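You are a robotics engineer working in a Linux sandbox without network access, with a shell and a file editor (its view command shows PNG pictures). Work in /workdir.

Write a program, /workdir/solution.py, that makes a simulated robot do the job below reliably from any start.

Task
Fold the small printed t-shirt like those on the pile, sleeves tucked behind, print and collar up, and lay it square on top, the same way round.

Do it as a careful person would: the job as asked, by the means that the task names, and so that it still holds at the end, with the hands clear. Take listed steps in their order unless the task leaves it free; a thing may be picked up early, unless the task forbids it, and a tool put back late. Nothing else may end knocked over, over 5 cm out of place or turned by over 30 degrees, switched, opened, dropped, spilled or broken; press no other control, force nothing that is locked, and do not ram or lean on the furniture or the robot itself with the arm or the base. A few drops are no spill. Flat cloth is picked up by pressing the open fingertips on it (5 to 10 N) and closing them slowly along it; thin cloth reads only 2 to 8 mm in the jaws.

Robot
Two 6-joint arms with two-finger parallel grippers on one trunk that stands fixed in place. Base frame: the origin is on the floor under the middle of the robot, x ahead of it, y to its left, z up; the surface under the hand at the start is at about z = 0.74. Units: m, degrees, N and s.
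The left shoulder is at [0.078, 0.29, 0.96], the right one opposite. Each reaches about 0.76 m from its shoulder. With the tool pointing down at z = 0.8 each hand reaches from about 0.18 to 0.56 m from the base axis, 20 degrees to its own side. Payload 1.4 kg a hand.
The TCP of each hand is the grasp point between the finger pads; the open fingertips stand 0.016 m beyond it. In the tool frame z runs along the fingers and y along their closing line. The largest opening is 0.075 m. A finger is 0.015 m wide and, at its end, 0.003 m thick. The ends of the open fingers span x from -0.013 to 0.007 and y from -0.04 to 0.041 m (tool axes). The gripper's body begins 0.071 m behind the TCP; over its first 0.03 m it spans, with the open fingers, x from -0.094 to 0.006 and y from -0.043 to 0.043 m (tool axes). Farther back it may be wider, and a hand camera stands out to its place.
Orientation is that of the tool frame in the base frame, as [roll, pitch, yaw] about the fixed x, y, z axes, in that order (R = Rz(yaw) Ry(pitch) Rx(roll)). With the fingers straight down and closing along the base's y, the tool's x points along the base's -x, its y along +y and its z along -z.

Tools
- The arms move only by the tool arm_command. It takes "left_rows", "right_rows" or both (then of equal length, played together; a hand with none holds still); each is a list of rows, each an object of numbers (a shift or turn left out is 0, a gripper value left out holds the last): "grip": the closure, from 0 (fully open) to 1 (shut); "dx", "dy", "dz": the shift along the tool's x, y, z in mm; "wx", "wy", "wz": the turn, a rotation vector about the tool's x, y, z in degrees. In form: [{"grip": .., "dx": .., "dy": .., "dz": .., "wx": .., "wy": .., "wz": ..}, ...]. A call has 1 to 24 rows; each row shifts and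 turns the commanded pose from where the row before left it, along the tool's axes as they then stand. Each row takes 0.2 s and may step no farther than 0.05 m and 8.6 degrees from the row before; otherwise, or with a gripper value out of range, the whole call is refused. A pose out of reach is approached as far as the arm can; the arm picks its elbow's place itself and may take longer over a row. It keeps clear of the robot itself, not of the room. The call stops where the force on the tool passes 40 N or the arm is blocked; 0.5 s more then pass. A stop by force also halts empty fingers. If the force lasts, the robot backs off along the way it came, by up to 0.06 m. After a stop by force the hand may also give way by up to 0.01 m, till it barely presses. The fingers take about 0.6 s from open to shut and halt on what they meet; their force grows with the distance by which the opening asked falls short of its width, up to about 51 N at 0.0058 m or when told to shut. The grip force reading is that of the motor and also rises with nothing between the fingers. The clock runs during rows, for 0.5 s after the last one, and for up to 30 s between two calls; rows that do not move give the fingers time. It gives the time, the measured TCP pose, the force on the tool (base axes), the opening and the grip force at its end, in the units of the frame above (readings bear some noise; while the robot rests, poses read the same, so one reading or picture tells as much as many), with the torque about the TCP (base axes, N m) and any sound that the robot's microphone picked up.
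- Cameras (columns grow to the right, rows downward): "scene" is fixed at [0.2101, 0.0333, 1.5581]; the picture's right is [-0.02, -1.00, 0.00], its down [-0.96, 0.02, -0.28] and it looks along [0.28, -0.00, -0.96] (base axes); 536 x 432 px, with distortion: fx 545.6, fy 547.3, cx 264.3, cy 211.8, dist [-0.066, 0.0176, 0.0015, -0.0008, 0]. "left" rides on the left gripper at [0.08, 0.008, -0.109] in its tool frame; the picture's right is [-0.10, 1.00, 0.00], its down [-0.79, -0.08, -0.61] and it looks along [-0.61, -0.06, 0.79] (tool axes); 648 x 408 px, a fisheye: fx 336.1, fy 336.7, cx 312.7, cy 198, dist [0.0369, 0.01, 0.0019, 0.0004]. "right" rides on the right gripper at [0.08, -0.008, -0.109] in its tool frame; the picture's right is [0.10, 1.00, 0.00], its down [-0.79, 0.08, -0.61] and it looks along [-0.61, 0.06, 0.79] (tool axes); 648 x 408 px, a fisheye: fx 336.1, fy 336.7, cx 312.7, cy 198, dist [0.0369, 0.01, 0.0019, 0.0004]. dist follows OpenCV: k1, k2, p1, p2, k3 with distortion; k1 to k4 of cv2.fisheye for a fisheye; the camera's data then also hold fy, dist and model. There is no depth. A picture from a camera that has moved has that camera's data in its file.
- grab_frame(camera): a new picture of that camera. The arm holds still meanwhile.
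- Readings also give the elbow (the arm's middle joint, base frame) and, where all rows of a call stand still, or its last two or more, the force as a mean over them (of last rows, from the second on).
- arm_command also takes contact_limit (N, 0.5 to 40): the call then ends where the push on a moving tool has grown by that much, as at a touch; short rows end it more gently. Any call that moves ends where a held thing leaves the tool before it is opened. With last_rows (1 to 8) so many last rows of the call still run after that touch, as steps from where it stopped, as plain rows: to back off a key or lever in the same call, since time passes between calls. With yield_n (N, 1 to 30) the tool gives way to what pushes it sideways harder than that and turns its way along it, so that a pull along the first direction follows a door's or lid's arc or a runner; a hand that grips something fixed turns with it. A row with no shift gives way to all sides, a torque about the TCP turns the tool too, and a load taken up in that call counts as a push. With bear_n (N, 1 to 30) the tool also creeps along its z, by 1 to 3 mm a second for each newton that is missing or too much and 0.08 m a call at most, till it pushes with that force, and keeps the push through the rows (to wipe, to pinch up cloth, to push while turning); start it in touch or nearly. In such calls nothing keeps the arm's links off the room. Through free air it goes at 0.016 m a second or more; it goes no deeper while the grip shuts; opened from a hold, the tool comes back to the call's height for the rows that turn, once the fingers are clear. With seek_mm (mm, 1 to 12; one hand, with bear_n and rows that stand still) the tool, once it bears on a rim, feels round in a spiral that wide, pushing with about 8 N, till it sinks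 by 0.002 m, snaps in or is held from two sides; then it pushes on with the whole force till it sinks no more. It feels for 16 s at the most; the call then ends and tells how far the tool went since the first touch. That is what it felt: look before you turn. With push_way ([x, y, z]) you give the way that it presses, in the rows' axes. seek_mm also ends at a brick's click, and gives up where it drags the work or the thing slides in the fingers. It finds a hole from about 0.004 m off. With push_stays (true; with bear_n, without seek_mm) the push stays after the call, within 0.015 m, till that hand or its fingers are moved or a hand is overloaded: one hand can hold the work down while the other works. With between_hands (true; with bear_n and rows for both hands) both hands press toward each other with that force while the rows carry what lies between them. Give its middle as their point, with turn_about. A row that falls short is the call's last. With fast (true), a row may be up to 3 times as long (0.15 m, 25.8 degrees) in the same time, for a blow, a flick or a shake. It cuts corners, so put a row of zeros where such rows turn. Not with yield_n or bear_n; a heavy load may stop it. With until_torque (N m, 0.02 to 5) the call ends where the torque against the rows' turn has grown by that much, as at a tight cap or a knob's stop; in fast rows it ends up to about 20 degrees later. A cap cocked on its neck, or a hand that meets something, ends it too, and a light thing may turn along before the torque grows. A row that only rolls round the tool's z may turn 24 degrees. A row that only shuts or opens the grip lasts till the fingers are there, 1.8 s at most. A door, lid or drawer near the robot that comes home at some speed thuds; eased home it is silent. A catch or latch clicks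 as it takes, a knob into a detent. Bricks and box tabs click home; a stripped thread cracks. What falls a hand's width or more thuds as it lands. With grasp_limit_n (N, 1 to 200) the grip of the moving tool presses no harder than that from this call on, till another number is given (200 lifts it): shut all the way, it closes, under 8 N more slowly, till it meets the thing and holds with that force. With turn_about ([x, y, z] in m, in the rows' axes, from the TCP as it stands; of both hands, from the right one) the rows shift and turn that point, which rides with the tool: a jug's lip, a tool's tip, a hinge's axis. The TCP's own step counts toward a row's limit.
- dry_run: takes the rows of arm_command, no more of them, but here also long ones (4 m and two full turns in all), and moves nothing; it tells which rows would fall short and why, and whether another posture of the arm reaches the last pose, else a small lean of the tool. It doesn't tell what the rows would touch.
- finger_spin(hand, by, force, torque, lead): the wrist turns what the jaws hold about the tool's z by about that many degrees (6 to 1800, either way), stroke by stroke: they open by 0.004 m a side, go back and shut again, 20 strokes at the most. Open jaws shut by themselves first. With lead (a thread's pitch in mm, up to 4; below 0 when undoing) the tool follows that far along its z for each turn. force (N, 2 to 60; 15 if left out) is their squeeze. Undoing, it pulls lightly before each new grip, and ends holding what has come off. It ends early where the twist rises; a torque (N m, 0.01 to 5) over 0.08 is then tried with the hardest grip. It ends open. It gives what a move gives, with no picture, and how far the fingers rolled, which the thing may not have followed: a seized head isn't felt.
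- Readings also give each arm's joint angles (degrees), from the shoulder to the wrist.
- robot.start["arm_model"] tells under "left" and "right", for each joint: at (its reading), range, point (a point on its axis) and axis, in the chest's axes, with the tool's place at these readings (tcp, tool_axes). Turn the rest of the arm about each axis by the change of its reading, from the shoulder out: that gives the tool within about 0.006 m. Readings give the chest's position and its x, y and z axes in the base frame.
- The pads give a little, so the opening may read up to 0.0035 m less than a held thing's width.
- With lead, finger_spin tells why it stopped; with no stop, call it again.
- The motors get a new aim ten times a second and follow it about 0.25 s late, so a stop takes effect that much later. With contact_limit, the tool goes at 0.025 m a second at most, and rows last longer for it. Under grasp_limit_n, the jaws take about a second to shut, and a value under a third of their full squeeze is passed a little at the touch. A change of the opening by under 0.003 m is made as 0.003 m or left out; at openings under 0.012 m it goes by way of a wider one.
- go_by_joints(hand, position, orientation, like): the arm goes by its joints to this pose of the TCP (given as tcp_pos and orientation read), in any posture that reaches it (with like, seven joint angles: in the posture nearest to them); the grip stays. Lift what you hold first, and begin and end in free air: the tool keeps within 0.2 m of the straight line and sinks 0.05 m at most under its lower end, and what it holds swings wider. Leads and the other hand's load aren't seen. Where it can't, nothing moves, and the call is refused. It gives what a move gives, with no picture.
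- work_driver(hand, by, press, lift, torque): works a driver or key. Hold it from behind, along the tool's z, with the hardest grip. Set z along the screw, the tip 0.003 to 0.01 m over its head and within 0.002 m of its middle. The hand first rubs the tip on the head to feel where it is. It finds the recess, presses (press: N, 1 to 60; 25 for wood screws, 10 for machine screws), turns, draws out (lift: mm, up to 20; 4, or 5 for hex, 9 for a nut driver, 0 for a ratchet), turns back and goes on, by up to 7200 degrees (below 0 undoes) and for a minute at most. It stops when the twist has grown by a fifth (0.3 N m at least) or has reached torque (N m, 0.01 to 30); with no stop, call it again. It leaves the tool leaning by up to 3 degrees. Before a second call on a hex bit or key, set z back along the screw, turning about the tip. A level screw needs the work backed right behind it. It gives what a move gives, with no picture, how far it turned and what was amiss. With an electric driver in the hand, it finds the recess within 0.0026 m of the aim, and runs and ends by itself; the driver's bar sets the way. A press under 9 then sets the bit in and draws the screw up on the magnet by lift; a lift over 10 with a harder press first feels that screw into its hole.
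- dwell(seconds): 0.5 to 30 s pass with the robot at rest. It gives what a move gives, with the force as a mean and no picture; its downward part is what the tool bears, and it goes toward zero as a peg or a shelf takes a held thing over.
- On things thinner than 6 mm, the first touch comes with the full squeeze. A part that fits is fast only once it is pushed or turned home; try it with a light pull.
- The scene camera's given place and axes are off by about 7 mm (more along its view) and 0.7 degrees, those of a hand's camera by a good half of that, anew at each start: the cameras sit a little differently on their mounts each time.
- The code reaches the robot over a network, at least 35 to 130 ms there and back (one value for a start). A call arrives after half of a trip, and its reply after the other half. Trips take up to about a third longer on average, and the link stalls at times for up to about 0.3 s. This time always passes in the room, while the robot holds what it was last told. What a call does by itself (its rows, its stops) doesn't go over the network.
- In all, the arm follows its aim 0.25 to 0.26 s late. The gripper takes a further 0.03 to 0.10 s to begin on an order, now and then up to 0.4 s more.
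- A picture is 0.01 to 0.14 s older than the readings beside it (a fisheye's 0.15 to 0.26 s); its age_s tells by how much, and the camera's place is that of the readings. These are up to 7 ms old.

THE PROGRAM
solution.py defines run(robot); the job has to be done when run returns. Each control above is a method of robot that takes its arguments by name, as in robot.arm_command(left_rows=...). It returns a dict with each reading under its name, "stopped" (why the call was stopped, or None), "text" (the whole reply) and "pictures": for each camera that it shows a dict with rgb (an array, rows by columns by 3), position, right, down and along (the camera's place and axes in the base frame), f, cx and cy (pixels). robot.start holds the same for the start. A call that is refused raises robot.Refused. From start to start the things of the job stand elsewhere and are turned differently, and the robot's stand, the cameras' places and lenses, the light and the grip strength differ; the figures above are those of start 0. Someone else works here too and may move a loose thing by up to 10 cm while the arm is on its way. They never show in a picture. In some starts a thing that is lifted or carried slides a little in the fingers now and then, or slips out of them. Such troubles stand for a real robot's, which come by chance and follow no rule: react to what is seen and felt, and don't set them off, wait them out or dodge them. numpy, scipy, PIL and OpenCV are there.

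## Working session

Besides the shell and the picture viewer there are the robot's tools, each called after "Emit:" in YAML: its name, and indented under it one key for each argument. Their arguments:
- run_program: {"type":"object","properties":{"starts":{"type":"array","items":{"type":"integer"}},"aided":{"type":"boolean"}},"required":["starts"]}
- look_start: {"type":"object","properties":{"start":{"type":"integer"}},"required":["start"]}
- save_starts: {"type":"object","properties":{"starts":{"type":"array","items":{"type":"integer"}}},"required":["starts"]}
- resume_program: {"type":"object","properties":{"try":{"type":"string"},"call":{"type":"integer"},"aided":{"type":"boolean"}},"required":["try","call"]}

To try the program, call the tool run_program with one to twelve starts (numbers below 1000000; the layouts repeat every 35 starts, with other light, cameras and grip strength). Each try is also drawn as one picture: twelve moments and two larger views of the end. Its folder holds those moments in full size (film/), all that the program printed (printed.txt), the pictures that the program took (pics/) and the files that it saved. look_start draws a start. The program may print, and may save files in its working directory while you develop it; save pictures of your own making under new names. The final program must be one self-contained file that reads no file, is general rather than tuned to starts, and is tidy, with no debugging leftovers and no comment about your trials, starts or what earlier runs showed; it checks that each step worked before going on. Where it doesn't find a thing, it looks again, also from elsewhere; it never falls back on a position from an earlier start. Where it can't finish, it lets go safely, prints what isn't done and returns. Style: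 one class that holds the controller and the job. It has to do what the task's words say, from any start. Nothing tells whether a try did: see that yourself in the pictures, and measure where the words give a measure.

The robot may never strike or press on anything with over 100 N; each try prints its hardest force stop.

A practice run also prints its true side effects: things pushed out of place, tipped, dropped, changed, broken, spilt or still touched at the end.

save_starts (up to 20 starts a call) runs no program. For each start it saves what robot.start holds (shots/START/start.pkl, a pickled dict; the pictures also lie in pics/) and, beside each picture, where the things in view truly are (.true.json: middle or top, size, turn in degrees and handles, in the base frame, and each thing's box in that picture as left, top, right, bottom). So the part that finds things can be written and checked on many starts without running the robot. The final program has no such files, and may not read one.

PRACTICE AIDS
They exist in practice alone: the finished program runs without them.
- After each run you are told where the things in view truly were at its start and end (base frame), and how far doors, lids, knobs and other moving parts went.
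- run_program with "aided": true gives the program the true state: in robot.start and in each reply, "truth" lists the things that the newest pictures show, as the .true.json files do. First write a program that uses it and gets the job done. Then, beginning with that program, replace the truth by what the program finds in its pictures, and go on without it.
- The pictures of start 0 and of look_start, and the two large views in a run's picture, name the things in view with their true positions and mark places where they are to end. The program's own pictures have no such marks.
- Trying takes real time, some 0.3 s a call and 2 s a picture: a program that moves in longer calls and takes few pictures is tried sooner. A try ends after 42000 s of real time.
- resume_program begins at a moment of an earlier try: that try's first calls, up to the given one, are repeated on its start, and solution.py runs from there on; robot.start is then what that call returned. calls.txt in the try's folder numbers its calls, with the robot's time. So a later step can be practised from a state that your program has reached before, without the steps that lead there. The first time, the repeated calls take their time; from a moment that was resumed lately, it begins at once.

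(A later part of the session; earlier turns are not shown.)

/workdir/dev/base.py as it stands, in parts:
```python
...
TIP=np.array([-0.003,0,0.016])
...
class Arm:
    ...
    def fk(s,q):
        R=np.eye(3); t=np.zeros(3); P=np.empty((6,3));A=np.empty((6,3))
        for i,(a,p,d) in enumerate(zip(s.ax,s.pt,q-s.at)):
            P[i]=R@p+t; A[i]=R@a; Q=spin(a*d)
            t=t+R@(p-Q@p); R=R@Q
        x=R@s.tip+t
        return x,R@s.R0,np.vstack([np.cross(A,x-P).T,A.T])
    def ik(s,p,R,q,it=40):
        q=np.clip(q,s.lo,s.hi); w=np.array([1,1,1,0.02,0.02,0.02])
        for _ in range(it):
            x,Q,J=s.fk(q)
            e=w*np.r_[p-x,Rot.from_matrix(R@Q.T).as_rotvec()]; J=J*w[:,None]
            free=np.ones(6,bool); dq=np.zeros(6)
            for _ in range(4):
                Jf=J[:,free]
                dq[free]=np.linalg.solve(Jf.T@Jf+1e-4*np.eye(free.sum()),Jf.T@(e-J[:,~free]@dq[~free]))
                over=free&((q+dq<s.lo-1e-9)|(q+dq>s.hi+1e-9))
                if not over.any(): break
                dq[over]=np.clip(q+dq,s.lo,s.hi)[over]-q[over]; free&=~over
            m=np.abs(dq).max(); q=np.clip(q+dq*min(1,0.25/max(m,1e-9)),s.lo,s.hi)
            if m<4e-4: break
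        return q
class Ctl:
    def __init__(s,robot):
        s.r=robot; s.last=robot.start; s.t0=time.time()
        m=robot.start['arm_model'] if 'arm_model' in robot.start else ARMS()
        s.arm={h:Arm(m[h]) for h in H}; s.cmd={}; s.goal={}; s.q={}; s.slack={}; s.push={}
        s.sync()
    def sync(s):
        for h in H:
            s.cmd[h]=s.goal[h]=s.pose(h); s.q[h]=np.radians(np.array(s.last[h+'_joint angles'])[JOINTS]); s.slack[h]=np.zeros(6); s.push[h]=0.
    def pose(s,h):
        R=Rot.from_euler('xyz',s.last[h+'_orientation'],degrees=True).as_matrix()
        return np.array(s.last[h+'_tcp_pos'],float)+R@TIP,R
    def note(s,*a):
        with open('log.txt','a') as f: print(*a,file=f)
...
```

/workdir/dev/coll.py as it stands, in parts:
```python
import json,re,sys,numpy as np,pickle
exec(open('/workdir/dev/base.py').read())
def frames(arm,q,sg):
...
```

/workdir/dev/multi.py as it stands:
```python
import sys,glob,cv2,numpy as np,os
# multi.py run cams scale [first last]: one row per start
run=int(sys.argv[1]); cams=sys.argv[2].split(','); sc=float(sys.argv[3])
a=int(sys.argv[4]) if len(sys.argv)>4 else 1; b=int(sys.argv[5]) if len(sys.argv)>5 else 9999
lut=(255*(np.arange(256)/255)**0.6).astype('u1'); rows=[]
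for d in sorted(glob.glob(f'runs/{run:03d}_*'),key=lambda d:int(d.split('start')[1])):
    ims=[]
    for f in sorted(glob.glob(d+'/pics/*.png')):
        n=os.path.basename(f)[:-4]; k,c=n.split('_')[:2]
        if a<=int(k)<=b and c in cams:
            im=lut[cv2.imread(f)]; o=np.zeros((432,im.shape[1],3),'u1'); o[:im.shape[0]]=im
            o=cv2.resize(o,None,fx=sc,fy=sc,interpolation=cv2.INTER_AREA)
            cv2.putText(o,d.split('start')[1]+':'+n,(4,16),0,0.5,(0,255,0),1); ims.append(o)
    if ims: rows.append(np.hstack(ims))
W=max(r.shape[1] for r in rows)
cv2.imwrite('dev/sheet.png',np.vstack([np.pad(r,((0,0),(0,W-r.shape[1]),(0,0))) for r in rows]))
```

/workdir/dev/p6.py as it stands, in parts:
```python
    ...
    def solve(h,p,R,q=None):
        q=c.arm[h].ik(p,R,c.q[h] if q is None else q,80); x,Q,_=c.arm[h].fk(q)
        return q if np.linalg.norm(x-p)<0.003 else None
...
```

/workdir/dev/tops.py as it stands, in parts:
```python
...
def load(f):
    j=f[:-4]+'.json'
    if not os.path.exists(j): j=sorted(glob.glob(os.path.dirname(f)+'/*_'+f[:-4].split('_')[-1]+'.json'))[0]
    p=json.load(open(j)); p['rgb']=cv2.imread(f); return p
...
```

View /workdir/dev/sheet.png

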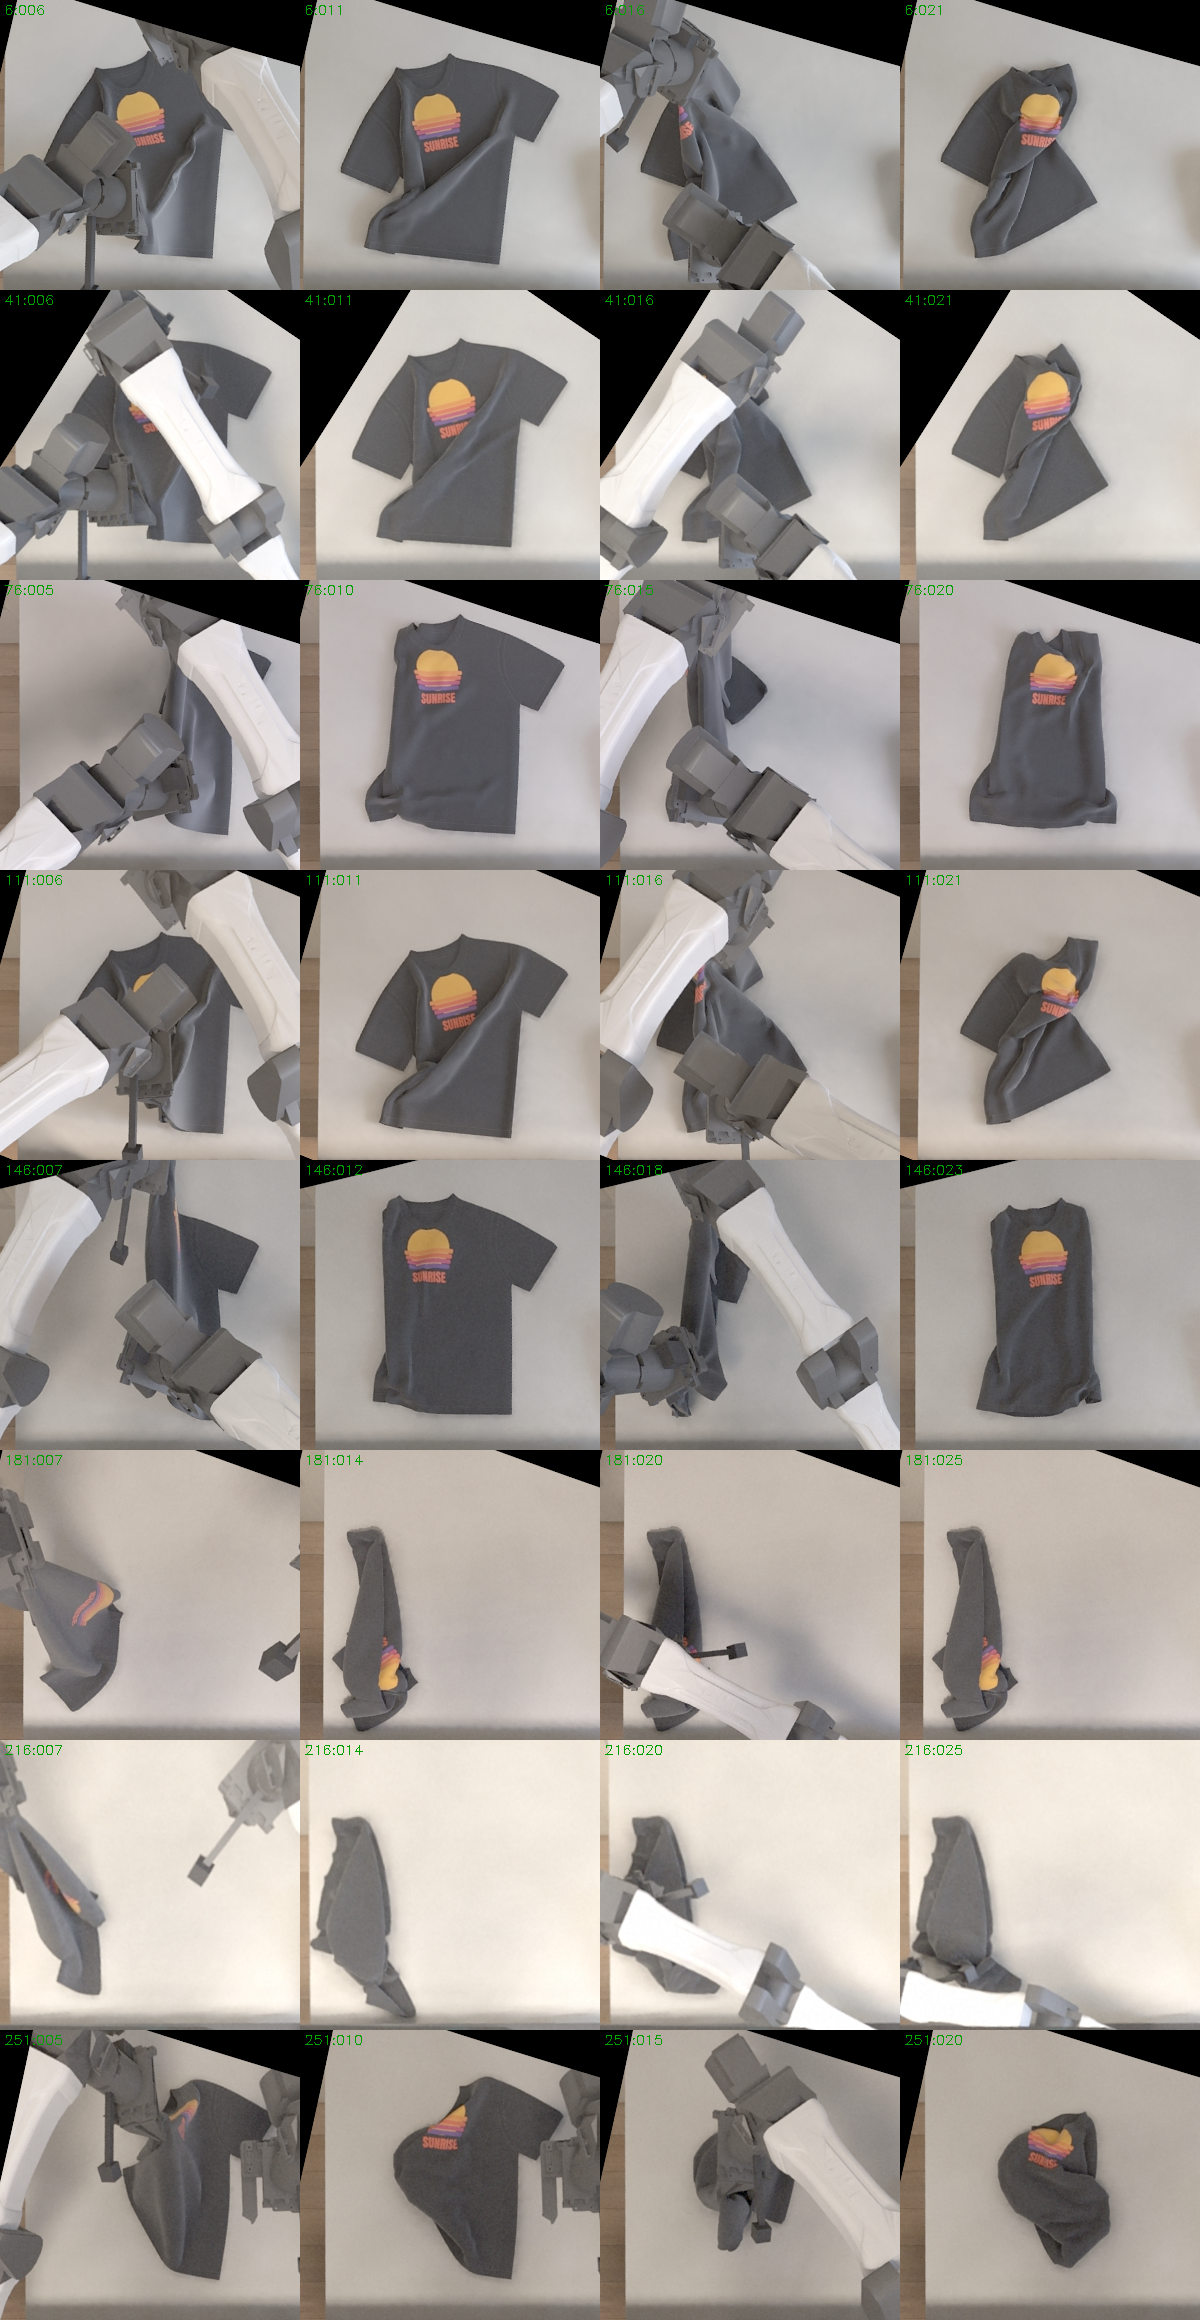

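```bash
cd /workdir; for s in 6 146; do echo == $s; cut -c1-160 runs/011_start$s/log.txt | grep -v TRUTH | grep -v '^ *! *$' | grep -v '^aside\|^grip\|^over' | sed 's/ r=[0-9]*//' | head -18; done; grep -h '^close' runs/011_start{41,76,111,181,216}/log.txt | cut -c1-130; python3 dev/tops.py 11 286,321,356 all 0.17 0.75 -0.28 0.28 0.002; cp dev/sheet.png dev/s1.png; python3 dev/multi.py 11 left,right 0.6 27 60; python3 - <<'EOF'
import cv2,numpy as np,glob
lut=(255*(np.arange(256)/255)**0.55).astype('u1')
R=[]
for s in (76,146):
    fs=sorted(glob.glob(f'/workdir/runs/011_start{s}/pics/*_left.png'))[1:]+sorted(glob.glob(f'/workdir/runs/011_start{s}/pics/*_right.png'))[1:]
    R.append(np.hstack([lut[cv2.imread(f)] for f in fs]))
cv2.imwrite('/workdir/dev/sheet.png',np.vstack(R))
EOF
```

```text
== 6
0
press   t=5.0 | 0.287 0.099 0.743 e(2 0 1) Fz6 o47.8 g0 | 0.604 0.099 0.758 e(4 1 16) Fz4 o48.1 g0
      ! stopped in row 19 (right hand): the arm was blocked; the commanded pose is now the measured one
close   t=10.7 | 0.287 0.098 0.744 e(0 -1 0) Fz1 o2.6 g59 | 0.604 0.100 0.759 e(0 1 1) Fz0 o0.0 g4
lift    t=13.1 | 0.283 -0.025 0.922 e(-1 5 -5) Fz-1 o2.6 g60 | 0.596 -0.031 0.912 e(-3 2 -15) Fz-1 o0.0 g4
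lay     t=16.7 | 0.285 0.120 0.756 e(1 0 -1) Fz1 o2.6 g59 | 0.600 0.116 0.760 e(0 -1 3) Fz1 o0.0 g4
press   t=28.0 | 0.534 -0.065 0.752 e(6 -2 10) Fz2 o47.6 g0 | 0.213 -0.063 0.746 e(0 0 4) Fz1 o48.1 g0
      ! right hand OOR: row 19 (row 19: the arm would meet the robot's body; short by 0.005 m and 0.0 degrees)
close   t=33.6 | 0.536 -0.067 0.751 e(2 -2 0) Fz4 o2.9 g59 | 0.212 -0.064 0.744 e(-1 -1 -2) Fz1 o0.0 g10
lift    t=35.9 | 0.522 0.068 0.900 e(-6 1 -27) Fz-0 o2.9 g60 | 0.213 0.065 0.916 e(0 -2 -11) Fz-1 o0.0 g10
lay     t=39.2 | 0.525 -0.064 0.754 e(-3 19 -3) Fz2 o2.9 g60 | 0.209 -0.070 0.765 e(-4 13 8) Fz2 o0.0 g10
      ! right hand OOR: row 12 (row 12: the arm would meet the robot's body; short by 0.004 m and 0.0 degrees)
press   t=51.7 | 0.288 0.413 0.984 e(-12 -7 -16) Fz-1 o22.9 g0 | 0.354 0.049 0.747 e(-5 7 5) Fz12 o47.8 g0
close   t=54.0 | 0.288 0.413 0.985 e(-12 -7 -15) Fz-1 o22.9 g0 | 0.362 0.050 0.747 e(2 8 5) Fz11 o3.5 g60
lift    t=56.9 | 0.288 0.413 0.985 e(-12 -7 -15) Fz-2 o22.9 g0 | 0.351 0.034 1.060 e(-9 -8 0) Fz-0 o3.2 g59
carry   t=61.3 | 0.288 0.413 0.986 e(-12 -7 -14) Fz-1 o22.9 g0 | 0.459 -0.424 1.041 e(-8 -3 -16) Fz-3 o3.2 g60
lay     t=65.3 | 0.289 0.414 0.986 e(-11 -6 -14) Fz-1 o22.9 g0 | 0.252 -0.460 0.810 e(21 -1 -7) Fz4 o3.2 g59
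up      t=72.9 | 0.289 0.414 0.986 e(-11 -6 -14) Fz-0 o22.9 g0 | 0.400 -0.421 0.991 e(0 -1 -9) Fz-1 o18.3 g0
== 146
4
press   t=5.9 | 0.640 0.092 0.748 e(0 -5 6) Fz9 o48.0 g0 | 0.302 0.102 0.752 e(2 3 10) Fz14 o47.8 g0
close   t=8.4 | 0.639 0.094 0.747 e(0 -4 5) Fz11 o3.4 g60 | 0.300 0.104 0.751 e(1 4 9) Fz15 o2.9 g59
lift    t=11.1 | 0.631 -0.034 0.909 e(-8 -1 -18) Fz-1 o3.4 g59 | 0.304 -0.030 0.927 e(5 0 0) Fz-2 o2.9 g59
lay     t=14.6 | 0.638 0.109 0.755 e(-2 -9 -2) Fz2 o3.4 g60 | 0.308 0.122 0.762 e(8 2 5) Fz1 o2.9 g59
press   t=30.7 | 0.296 -0.054 0.749 e(0 -1 7) Fz13 o48.2 g0 | 0.635 -0.048 0.750 e(-1 2 8) Fz11 o47.7 g0
close   t=33.1 | 0.297 -0.054 0.749 e(1 -2 7) Fz14 o3.4 g59 | 0.634 -0.044 0.750 e(-2 5 8) Fz11 o2.7 g59
lift    t=35.7 | 0.299 0.074 0.931 e(4 -3 4) Fz-2 o3.4 g60 | 0.630 0.083 0.911 e(-5 3 -16) Fz-1 o2.7 g59
lay     t=39.2 | 0.304 -0.077 0.762 e(8 -4 5) Fz2 o3.4 g60 | 0.627 -0.065 0.742 e(-9 4 -15) Fz0 o2.7 g59
press   t=50.7 | 0.292 0.419 1.001 e(-8 -1 1) Fz-2 o22.4 g0 | 0.454 0.016 0.744 e(1 5 2) Fz10 o47.7 g0
close   t=52.9 | 0.293 0.419 1.001 e(-7 -1 1) Fz-0 o22.4 g0 | 0.454 0.016 0.744 e(1 5 2) Fz10 o3.0 g60
lift    t=55.5 | 0.293 0.420 1.002 e(-7 0 2) Fz-1 o22.4 g0 | 0.445 0.005 1.052 e(-9 -6 -8) Fz-1 o3.0 g59
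carry   t=59.4 | 0.293 0.420 1.002 e(-7 0 2) Fz-2 o22.4 g0 | 0.451 -0.421 1.051 e(-17 0 -6) Fz-2 o3.0 g59
lay     t=63.3 | 0.293 0.420 1.002 e(-7 0 2) Fz-0 o22.4 g0 | 0.238 -0.458 0.818 e(8 1 1) Fz1 o3.0 g59
up      t=72.7 | 0.293 0.420 1.002 e(-7 0 2) Fz-0 o22.4 g0 | 0.395 -0.418 1.000 e(-5 2 0) Fz-0 o19.0 g0
close   t=10.7 r=244 | 0.285 0.099 0.743 e(0 -1 0) Fz3 o2.7 g59 | 0.605 0.101 0.759 e(0 1 0) Fz1 o0.0 g6
close   t=29.8 r=663 | 0.538 -0.073 0.752 e(-1 -2 -1) Fz7 o2.9 g59 | 0.218 -0.065 0.742 e(0 0 -1) Fz4 o0.0 g11
close   t=54.9 r=1262 | 0.418 0.095 0.745 e(22 -11 3) Fz18 o2.9 g60 | 0.380 -0.024 0.747 e(-2 0 5) Fz16 o2.9 g59
close   t=7.6 r=133 | 0.312 0.096 0.747 e(3 -2 1) Fz1 o3.0 g60 | 0.604 0.099 0.759 e(-1 2 1) Fz2 o1.9 g59
close   t=26.8 r=546 | 0.583 -0.062 0.749 e(-1 -4 7) Fz12 o3.2 g59 | 0.292 -0.060 0.746 e(-2 -2 4) Fz15 o3.4 g60
close   t=47.9 r=993 | 0.297 0.419 1.002 e(-3 -1 2) Fz-1 o22.1 g0 | 0.407 0.001 0.744 e(0 4 2) Fz13 o3.2 g57
close   t=10.7 r=247 | 0.281 0.098 0.744 e(0 -1 1) Fz1 o2.9 g60 | 0.603 0.101 0.759 e(0 1 1) Fz0 o0.0 g7
close   t=29.2 r=644 | 0.528 -0.069 0.750 e(-1 0 0) Fz6 o3.1 g59 | 0.205 -0.066 0.742 e(0 0 -2) Fz3 o0.0 g12
close   t=49.9 r=1108 | 0.301 0.421 0.963 e(1 1 -37) Fz-1 o22.9 g0 | 0.377 0.040 0.744 e(-4 2 2) Fz13 o2.6 g60
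close   t=10.4 r=239 | 0.291 0.099 0.743 e(0 -1 0) Fz1 o2.9 g61 | 0.605 0.100 0.759 e(0 1 1) Fz-0 o0.0 g4
close   t=37.5 r=851 | 0.546 0.428 0.883 e(1 0 -6) Fz0 o0.0 g19 | 0.273 0.196 0.887 e(1 3 -8) Fz1 o0.0 g11
close   t=55.7 r=1029 | 0.303 0.424 0.999 e(3 4 -1) Fz2 o22.1 g0 | 0.436 0.234 0.748 e(-10 -10 6) Fz15 o0.0 g36
close   t=10.6 r=231 | 0.292 0.098 0.744 e(0 0 0) Fz2 o3.1 g60 | 0.604 0.101 0.759 e(-1 1 0) Fz-0 o0.0 g0
close   t=39.5 r=936 | 0.517 0.483 0.718 e(-12 -10 -24) Fz1 o0.0 g17 | 0.263 0.235 0.749 e(-20 5 7) Fz12 o0.0 g19
close   t=58.3 r=1235 | 0.515 0.506 0.817 e(0 0 0) Fz-0 o22.1 g0 | 0.510 0.244 0.767 e(-1 2 6) Fz6 o0.0 g42
```

View /workdir/dev/s1.png

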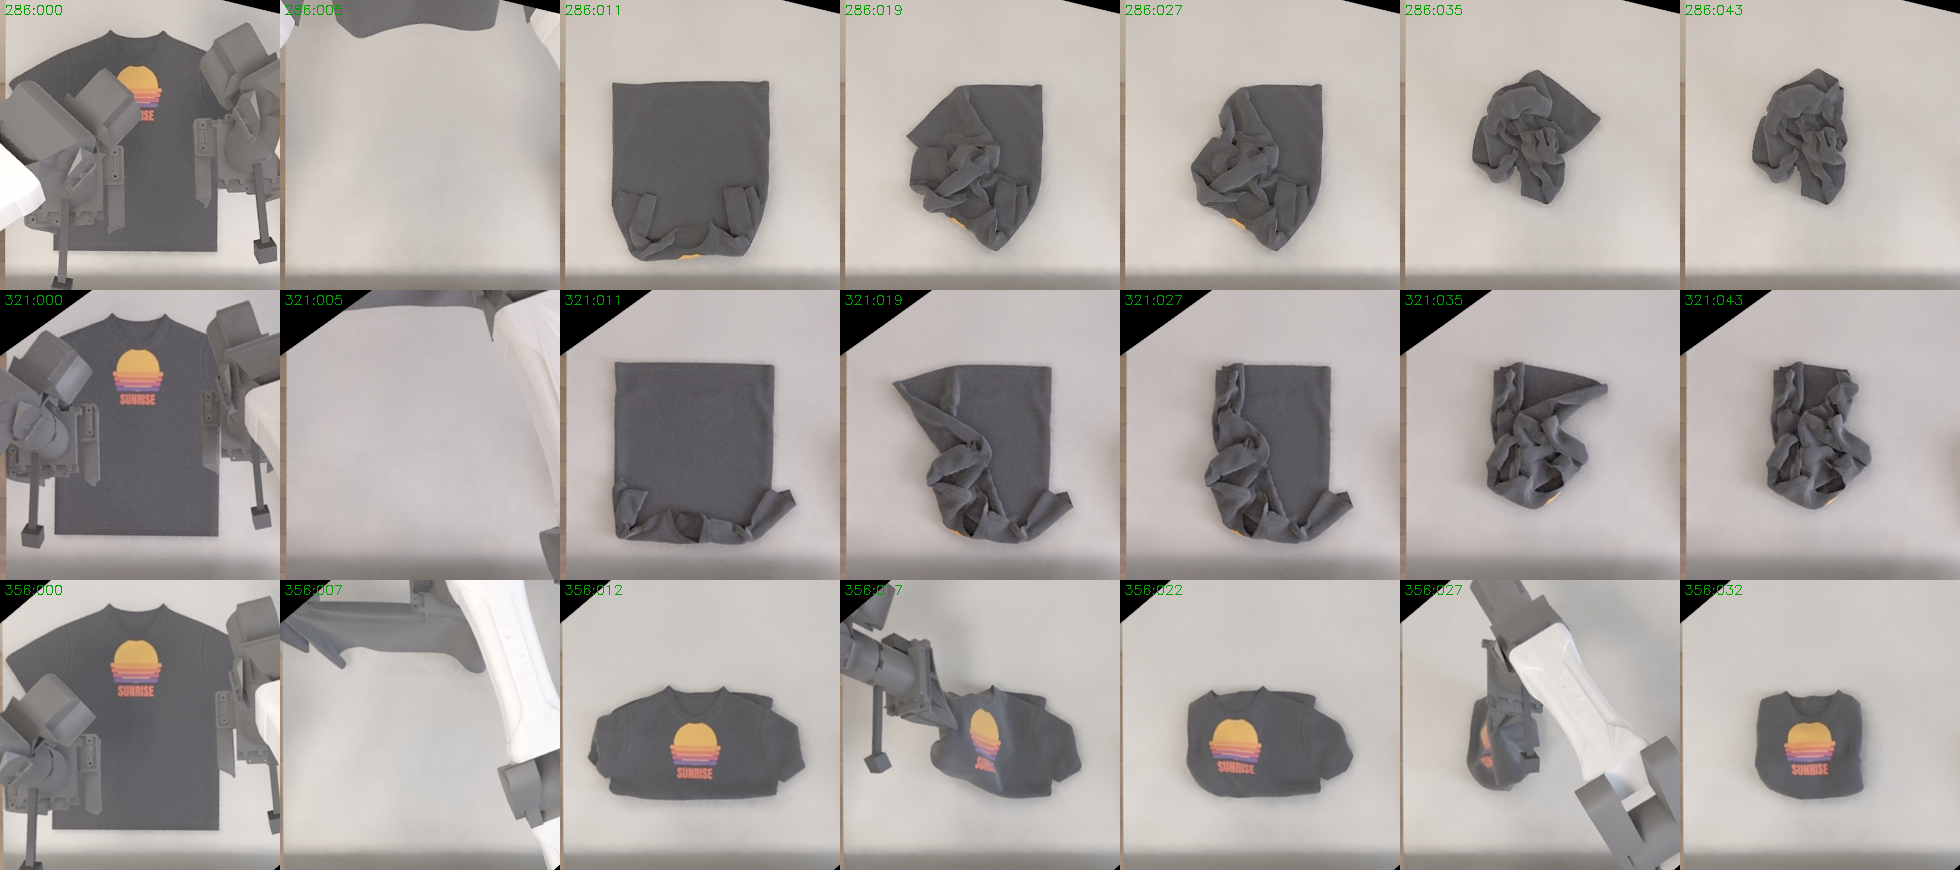

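View /workdir/dev/sheet.png

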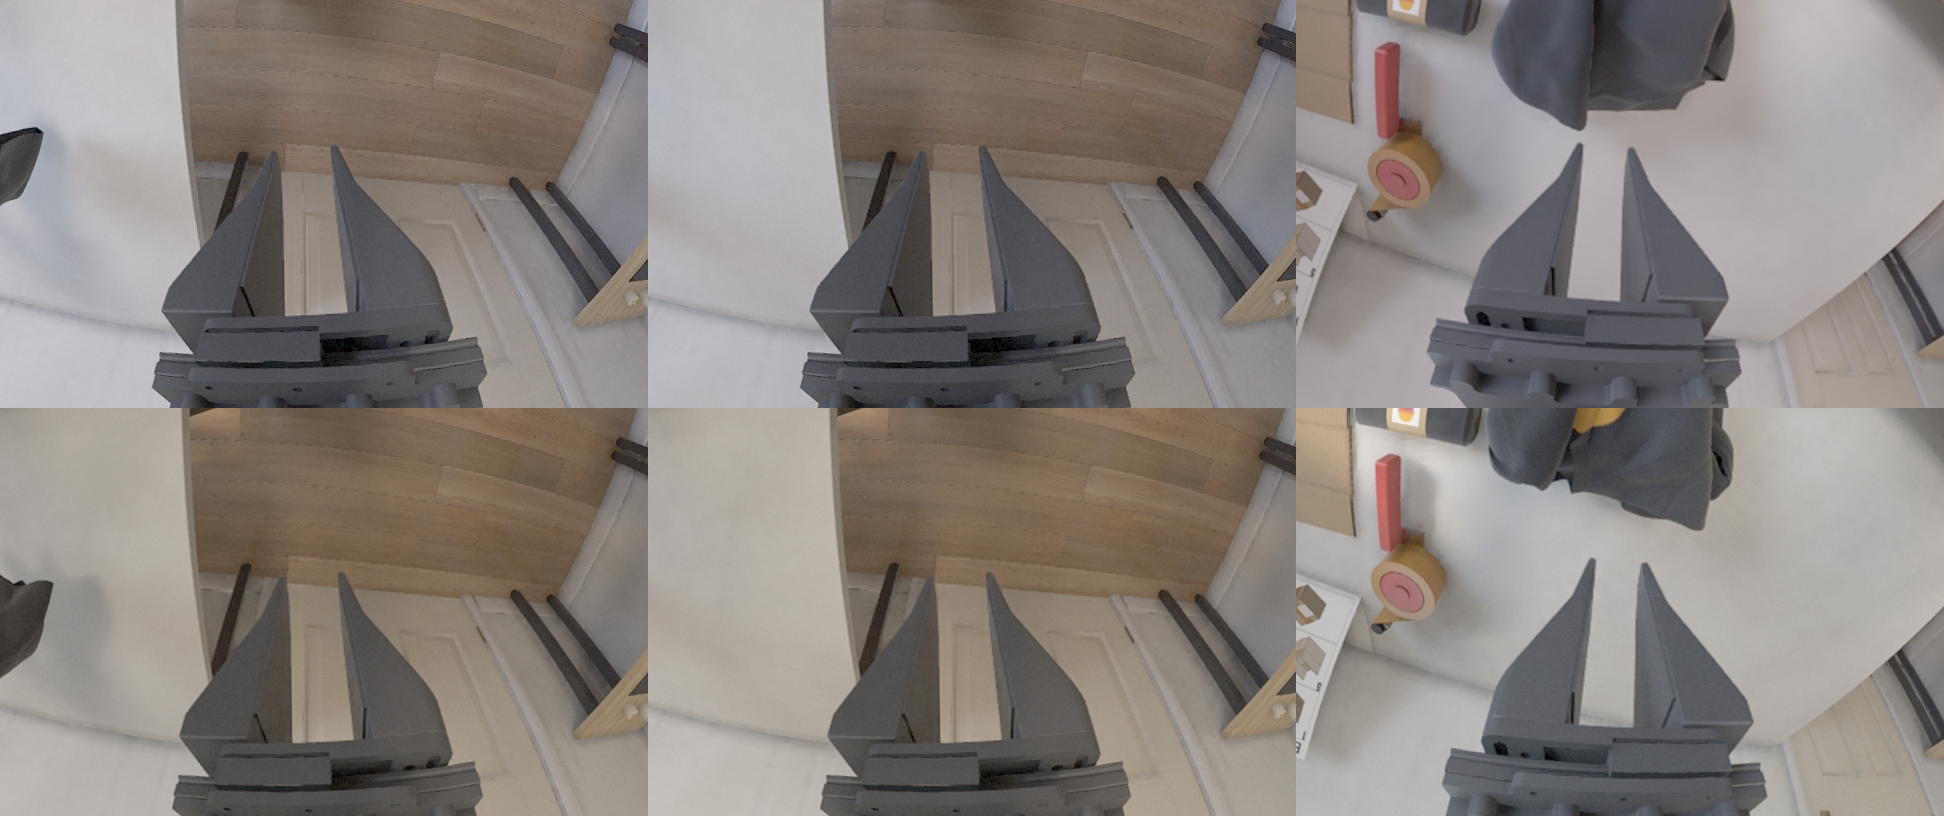

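```bash
cd /workdir; grep TRUTH runs/011_start356/log.txt runs/011_start146/log.txt -h | cut -c1-220; grep -h '^close\|^lay' runs/011_start356/log.txt | cut -c1-130; python3 - <<'EOF'
import cv2,numpy as np,glob,sys
sys.path.insert(0,'dev'); import geo; sys.argv=['',0,'','']; import tops
lut=(255*(np.arange(256)/255)**0.5).astype('u1')
fs=sorted(glob.glob('runs/011_start356/pics/*_scene.png'))
a=[lut[geo.top(tops.load(fs[i]),0.755,0.27,0.57,-0.24,0.24,0.0008)] for i in (2,4,6)]
b=[lut[geo.top(tops.load(f'runs/011_start{s}/pics/038_scene.png') if s==6 else tops.load(sorted(glob.glob(f'runs/011_start{s}/pics/*_scene.png'))[-1]),0.81,0.2,0.5,-0.6,-0.12,0.0008)] for s in (146,356,76)]
cv2.imwrite('dev/sheet.png',np.vstack([np.hstack(a),np.hstack(b)]))
EOF
```

```text
TRUTH hang [0.573, 0.005, 0.883] [[0.555, 0.138, 0.775], [0.564, -0.135, 0.753], [0.548, -0.174, 0.828], [0.57, 0.177, 0.832]] [0.601, 0.005, 0.783] 0.989
TRUTH halved [0.409, 0.005, 0.748] [[0.483, 0.171, 0.742], [0.508, -0.15, 0.742], [0.419, -0.175, 0.741], [0.415, 0.179, 0.741]] [0.519, 0.001, 0.747] 0.77
TRUTH hang [0.41, -0.037, 0.801] [[0.474, 0.025, 0.81], [0.509, -0.137, 0.743], [0.416, -0.17, 0.741], [0.407, 0.031, 0.784]] [0.491, -0.003, 0.806] 0.914
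TRUTH tucked [0.413, 0.009, 0.753] [[0.452, 0.074, 0.742], [0.512, -0.117, 0.744], [0.414, -0.162, 0.741], [0.4, 0.051, 0.753]] [0.518, 0.038, 0.756] 0.784
TRUTH hang [0.413, 0.053, 0.81] [[0.452, 0.068, 0.742], [0.49, 0.017, 0.826], [0.429, -0.006, 0.779], [0.4, 0.038, 0.741]] [0.513, 0.059, 0.81] 0.911
TRUTH tucked [0.412, 0.006, 0.758] [[0.457, 0.066, 0.742], [0.49, -0.036, 0.742], [0.416, -0.022, 0.741], [0.401, 0.037, 0.741]] [0.512, 0.01, 0.754] 0.786
TRUTH hang [0.473, -0.064, 0.827] [[0.274, -0.002, 0.854], [0.241, -0.144, 0.742], [0.597, -0.211, 0.742], [0.588, -0.017, 0.768]] [0.669, -0.04, 0.845] 0.931
TRUTH tucked [0.484, 0.013, 0.746] [[0.279, 0.131, 0.742], [0.253, -0.122, 0.742], [0.597, -0.208, 0.741], [0.598, 0.006, 0.741]] [0.68, 0.046, 0.742] 0.769
TRUTH hang [0.464, 0.083, 0.821] [[0.25, 0.139, 0.742], [0.268, 0.044, 0.881], [0.588, 0.06, 0.759], [0.566, 0.001, 0.741]] [0.649, 0.074, 0.802] 0.939
TRUTH tucked [0.477, 0.013, 0.748] [[0.263, 0.137, 0.742], [0.275, -0.081, 0.742], [0.6, 0.04, 0.744], [0.571, -0.005, 0.741]] [0.666, 0.028, 0.743] 0.769
TRUTH hang [0.449, 0.005, 0.926] [[0.424, 0.111, 0.833], [0.397, -0.083, 0.824], [0.445, -0.026, 0.807], [0.441, 0.052, 0.826]] [0.465, -0.009, 0.849] 1.062
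TRUTH end [0.35, -0.441, 0.824] [[0.41, -0.35, 0.805], [0.366, -0.47, 0.804], [0.421, -0.494, 0.803], [0.448, -0.374, 0.794]] [0.425, -0.492, 0.819] 0.861
close   t=8.5 r=117 | 0.475 0.126 0.742 e(3 -3 0) Fz12 o3.2 g59 | 0.473 -0.119 0.742 e(3 2 0) Fz11 o3.2 g60
lay     t=15.5 r=335 | 0.334 0.125 0.755 e(2 -5 -2) Fz-1 o2.9 g59 | 0.333 -0.118 0.755 e(3 3 -2) Fz-1 o3.2 g60
close   t=27.1 r=595 | 0.418 0.092 0.743 e(3 -4 1) Fz10 o4.3 g60 | 0.296 -0.417 0.999 e(-4 3 -1) Fz-1 o22.3 g0
lay     t=32.5 r=813 | 0.418 0.116 0.758 e(3 0 1) Fz2 o4.3 g59 | 0.296 -0.417 1.000 e(-4 3 0) Fz-1 o22.3 g0
close   t=43.2 r=1045 | 0.296 0.419 1.005 e(-4 -1 5) Fz-1 o22.3 g0 | 0.415 -0.053 0.743 e(2 3 1) Fz11 o5.4 g47
lay     t=48.5 r=1278 | 0.297 0.419 1.006 e(-3 -1 6) Fz-1 o22.3 g0 | 0.414 -0.073 0.762 e(2 4 5) Fz0 o5.4 g46
```

View /workdir/dev/sheet.png

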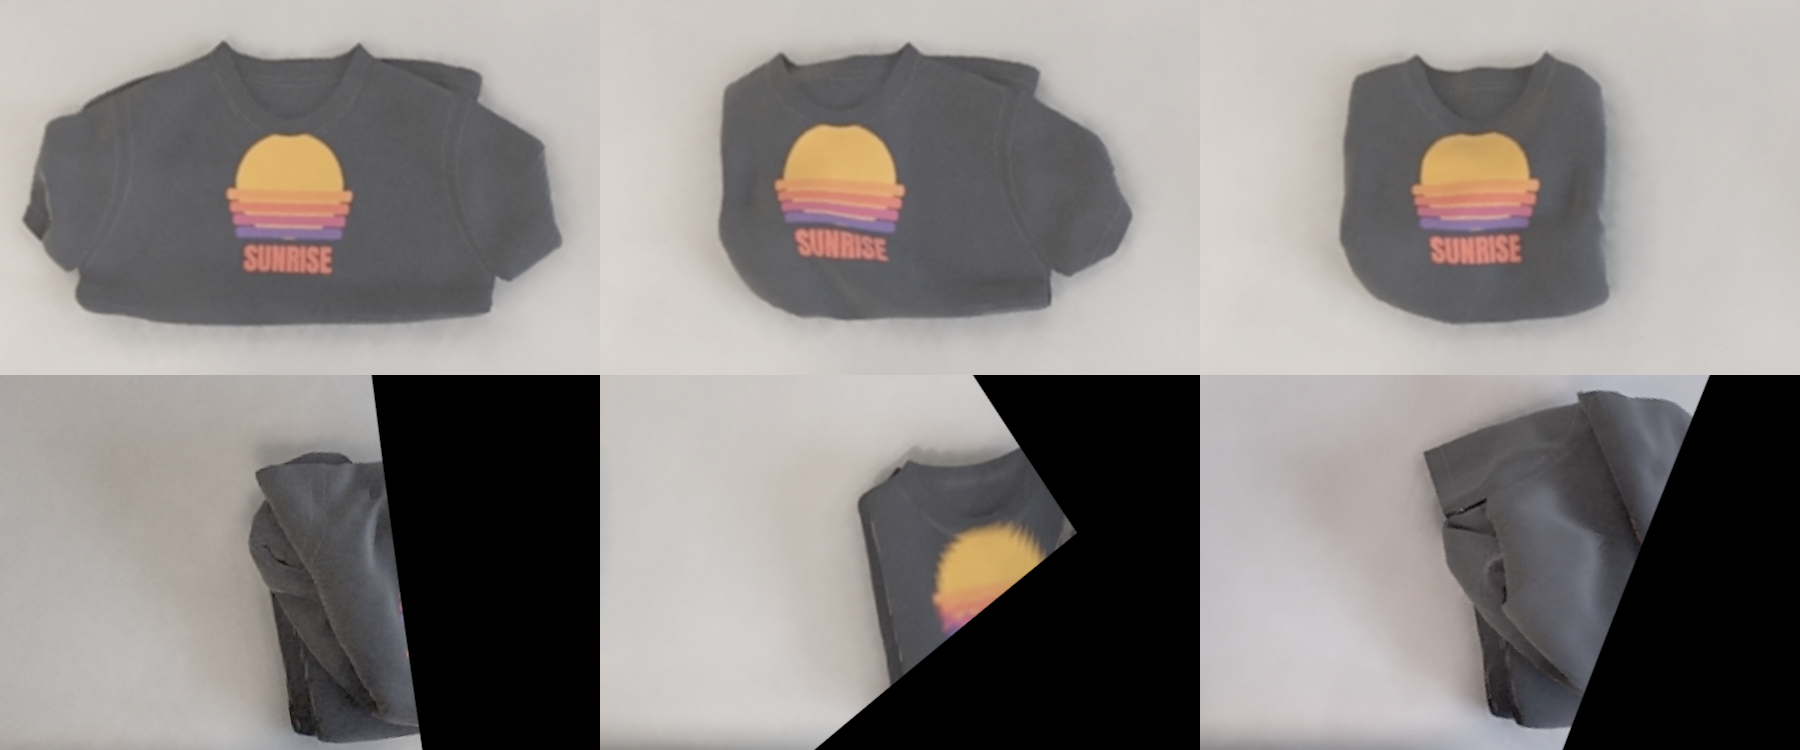

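```bash
cd /workdir; cat > dev/lay.py <<'EOF'
import json,numpy as np
def layouts():
    out=[]
    for i in range(35):
        T={}
        for c in ('scene','left','right'):
            for t in json.load(open(f'/workdir/shots/{i}/pics/000_{c}.true.json'))['things']: T[(t['name'],tuple(t['centre']))]=t
        T=list(T.values()); s=[t for t in T if t['name'].startswith('small')][0]
        P=sorted([t for t in T if t['name'].startswith('folded')],key=lambda t:-t['centre'][2])
        out.append((s,P,T))
    return out
if __name__=='__main__':
  for i,(s,P,T) in enumerate(layouts()):
    if i==0: print({k:v for k,v in P[0].items() if k!='box'})
    p=np.array(P[0]['centre'][:2]); y=[v for k,v in P[0].items() if 'yaw' in k or 'turn' in k][0]; a=np.radians(y+90); e=np.array([np.cos(a),np.sin(a)]); n=np.array([-e[1],e[0]])
    d=np.array(s['neck'][:2])-s['centre'][:2]; r=lambda q:np.linalg.norm(q-[0.06,0.3])
    print(i,'S %.2f %.2f %3.0f'%(*s['centre'][:2],np.degrees(np.arctan2(d[1],d[0]))),'P %.3f %.3f %.3f %3.0f'%(*P[0]['centre'],y+90),'far %.3f near %.3f'%(r(p+0.115*e+0.07*n),r(p-0.10*e+0.07*n)),'nearx %.3f'%min((p-0.115*e+k*0.07*n)[0] for k in(1,-1)))
EOF
python3 dev/lay.py
```

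```text
{'name': 'folded printed t-shirt', 'centre': [0.435, -0.326, 0.792], 'size': [0.189, 0.229, 0.021], 'yaw': -99.0, 'tilt': 0, 'foot_top_z': [0.782, 0.802]}
0 S 0.45 0.10  -1 P 0.435 -0.326 0.792  -9 far 0.762 near 0.613 nearx 0.310
1 S 0.45 0.03  -9 P 0.318 -0.342 0.792   1 far 0.681 near 0.595 nearx 0.202
2 S 0.51 0.01  -3 P 0.346 -0.385 0.792   3 far 0.727 near 0.647 nearx 0.227
3 S 0.49 0.08   3 P 0.376 -0.299 0.792  -2 far 0.687 near 0.569 nearx 0.259
4 S 0.43 0.07  -4 P 0.362 -0.329 0.792 -13 far 0.727 near 0.582 nearx 0.234
5 S 0.46 0.15  -2 P 0.379 -0.261 0.792   9 far 0.634 near 0.549 nearx 0.254
6 S 0.48 0.00  -0 P 0.334 -0.442 0.792   9 far 0.755 near 0.708 nearx 0.209
7 S 0.47 0.03   3 P 0.302 -0.384 0.792  12 far 0.682 near 0.649 nearx 0.175
8 S 0.45 -0.07   4 P 0.438 -0.482 0.792   2 far 0.861 near 0.767 nearx 0.321
9 S 0.44 0.11  -3 P 0.306 -0.301 0.792   3 far 0.635 near 0.555 nearx 0.187
10 S 0.49 -0.07  -7 P 0.350 -0.481 0.792  -4 far 0.828 near 0.731 nearx 0.230
11 S 0.45 -0.04  -4 P 0.340 -0.430 0.792  -2 far 0.774 near 0.681 nearx 0.223
12 S 0.42 0.01  -3 P 0.345 -0.372 0.792  13 far 0.692 near 0.649 nearx 0.217
13 S 0.48 0.09   3 P 0.378 -0.337 0.792  10 far 0.690 near 0.621 nearx 0.253
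14 S 0.53 -0.07  -3 P 0.423 -0.480 0.792   4 far 0.847 near 0.762 nearx 0.303
15 S 0.48 0.01  -2 P 0.308 -0.380 0.792  -5 far 0.722 near 0.621 nearx 0.187
16 S 0.50 0.04   3 P 0.351 -0.365 0.792  -9 far 0.741 near 0.615 nearx 0.226
17 S 0.48 0.10  -3 P 0.415 -0.333 0.792   5 far 0.722 near 0.624 nearx 0.294
18 S 0.43 0.07  -7 P 0.288 -0.271 0.792   3 far 0.600 near 0.521 nearx 0.169
19 S 0.52 -0.00  -3 P 0.371 -0.412 0.792 -17 far 0.810 near 0.659 nearx 0.241
20 S 0.51 -0.03  -4 P 0.437 -0.429 0.792  -4 far 0.832 near 0.711 nearx 0.317
21 S 0.48 -0.02  -7 P 0.297 -0.360 0.792   2 far 0.682 near 0.609 nearx 0.180
22 S 0.54 0.07  -0 P 0.472 -0.330 0.792  -4 far 0.778 near 0.638 nearx 0.352
23 S 0.45 -0.04  -4 P 0.327 -0.398 0.792  -8 far 0.754 near 0.640 nearx 0.203
24 S 0.48 0.04  -7 P 0.301 -0.376 0.792  -5 far 0.715 near 0.615 nearx 0.180
25 S 0.53 -0.03  -1 P 0.362 -0.406 0.792  -2 far 0.765 near 0.665 nearx 0.245
26 S 0.48 0.03  -2 P 0.294 -0.379 0.792  -2 far 0.707 near 0.621 nearx 0.177
27 S 0.44 0.07  -3 P 0.366 -0.329 0.792   2 far 0.695 near 0.598 nearx 0.249
28 S 0.45 0.11  -3 P 0.292 -0.339 0.792   5 far 0.655 near 0.592 nearx 0.171
29 S 0.49 0.03  -3 P 0.307 -0.353 0.792 -13 far 0.717 near 0.586 nearx 0.179
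30 S 0.44 0.02  -8 P 0.374 -0.389 0.792  11 far 0.727 near 0.671 nearx 0.248
31 S 0.49 0.08   4 P 0.398 -0.325 0.792  -1 far 0.719 near 0.603 nearx 0.282
32 S 0.48 0.02  -2 P 0.306 -0.345 0.792   3 far 0.672 near 0.598 nearx 0.187
33 S 0.43 -0.05   2 P 0.319 -0.464 0.792  -4 far 0.798 near 0.707 nearx 0.199
34 S 0.45 0.02  -1 P 0.312 -0.337 0.792   6 far 0.661 near 0.596 nearx 0.190
```

```bash
cd /workdir; grep -v TRUTH runs/011_start356/log.txt | cut -c1-22 | grep 't=' | tr '\n' ';'; grep -h '!' runs/011_start{356,146}/log.txt | cut -c1-200 | sort | uniq -c; python3 - <<'EOF'
s=open('dev/base.py').read()
old=s[s.index("    def ik(s,p,R,q,it=40):"):s.index("class Ctl:")]
new='''    def ik(s,p,R,q,it=40):
        q=np.clip(q,s.lo,s.hi); w=np.array([1,1,1,0.02,0.02,0.02])
        for _ in range(it):
            x,Q,J0=s.fk(q)
            e=list(w*np.r_[p-x,Rot.from_matrix(R@Q.T).as_rotvec()]); J=list(J0*w[:,None])
            for r in (HULL-TIP)@Q.T:
                a=x+r
                for depth,way in obstacles(a):
                    if depth>0: e.append(0.3*depth); J.append(0.3*(way@J0[:3]+np.cross(r,way)@J0[3:]))
            e=np.array(e); J=np.array(J)
            free=np.ones(6,bool); dq=np.zeros(6)
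            for _ in range(4):
                Jf=J[:,free]
                dq[free]=np.linalg.solve(Jf.T@Jf+1e-4*np.eye(free.sum()),Jf.T@(e-J[:,~free]@dq[~free]))
                over=free&((q+dq<s.lo-1e-9)|(q+dq>s.hi+1e-9))
                if not over.any(): break
                dq[over]=np.clip(q+dq,s.lo,s.hi)[over]-q[over]; free&=~over
            m=np.abs(dq).max(); q=np.clip(q+dq*min(1,0.25/max(m,1e-9)),s.lo,s.hi)
            if m<4e-4: break
        return q
HULL=np.array([[.1,.02,-.12],[.1,-.02,-.12],[0,.06,-.055],[0,-.06,-.055],[-.095,.058,-.06],[-.095,-.058,-.06],[0,.04,-.14],[0,-.04,-.14]])
def obstacles(a):
    yield 0.768-a[2],np.array([0,0,1.])
    d=np.array([0.185-a[0],0.46-abs(a[1]),0.882-a[2]]); k=d.argmin()
    yield d[k],np.eye(3)[k]*(np.sign(a[1]) if k==1 else 1)
    r=np.array([a[0]-0.055,a[1]-0.3*np.sign(a[1]),0]); n=np.linalg.norm(r)
    if a[2]<1.05: yield 0.085-n,r/n
'''
s=s.replace(old,new)
open('dev/base.py','w').write(s)
EOF
```

```text
over    t=3.5 r=6 | 0.;press   t=6.4 r=37 | 0;close   t=8.5 r=117 | ;lift    t=11.4 r=196 |;lay     t=15.5 r=335 |;grip    t=16.4 r=381 |;aside   t=20.8 r=436 |;press   t=25.1 r=500 |;close   t=27.1 r=595 |;lift    t=29.3 r=695 |;lay     t=32.5 r=813 |;grip    t=33.5 r=845 |;aside   t=36.5 r=886 |;press   t=41.0 r=929 |;close   t=43.2 r=1045 ;lift    t=45.2 r=1142 ;lay     t=48.5 r=1278 ;grip    t=49.5 r=1312 ;aside   t=52.8 r=1362 ;
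```

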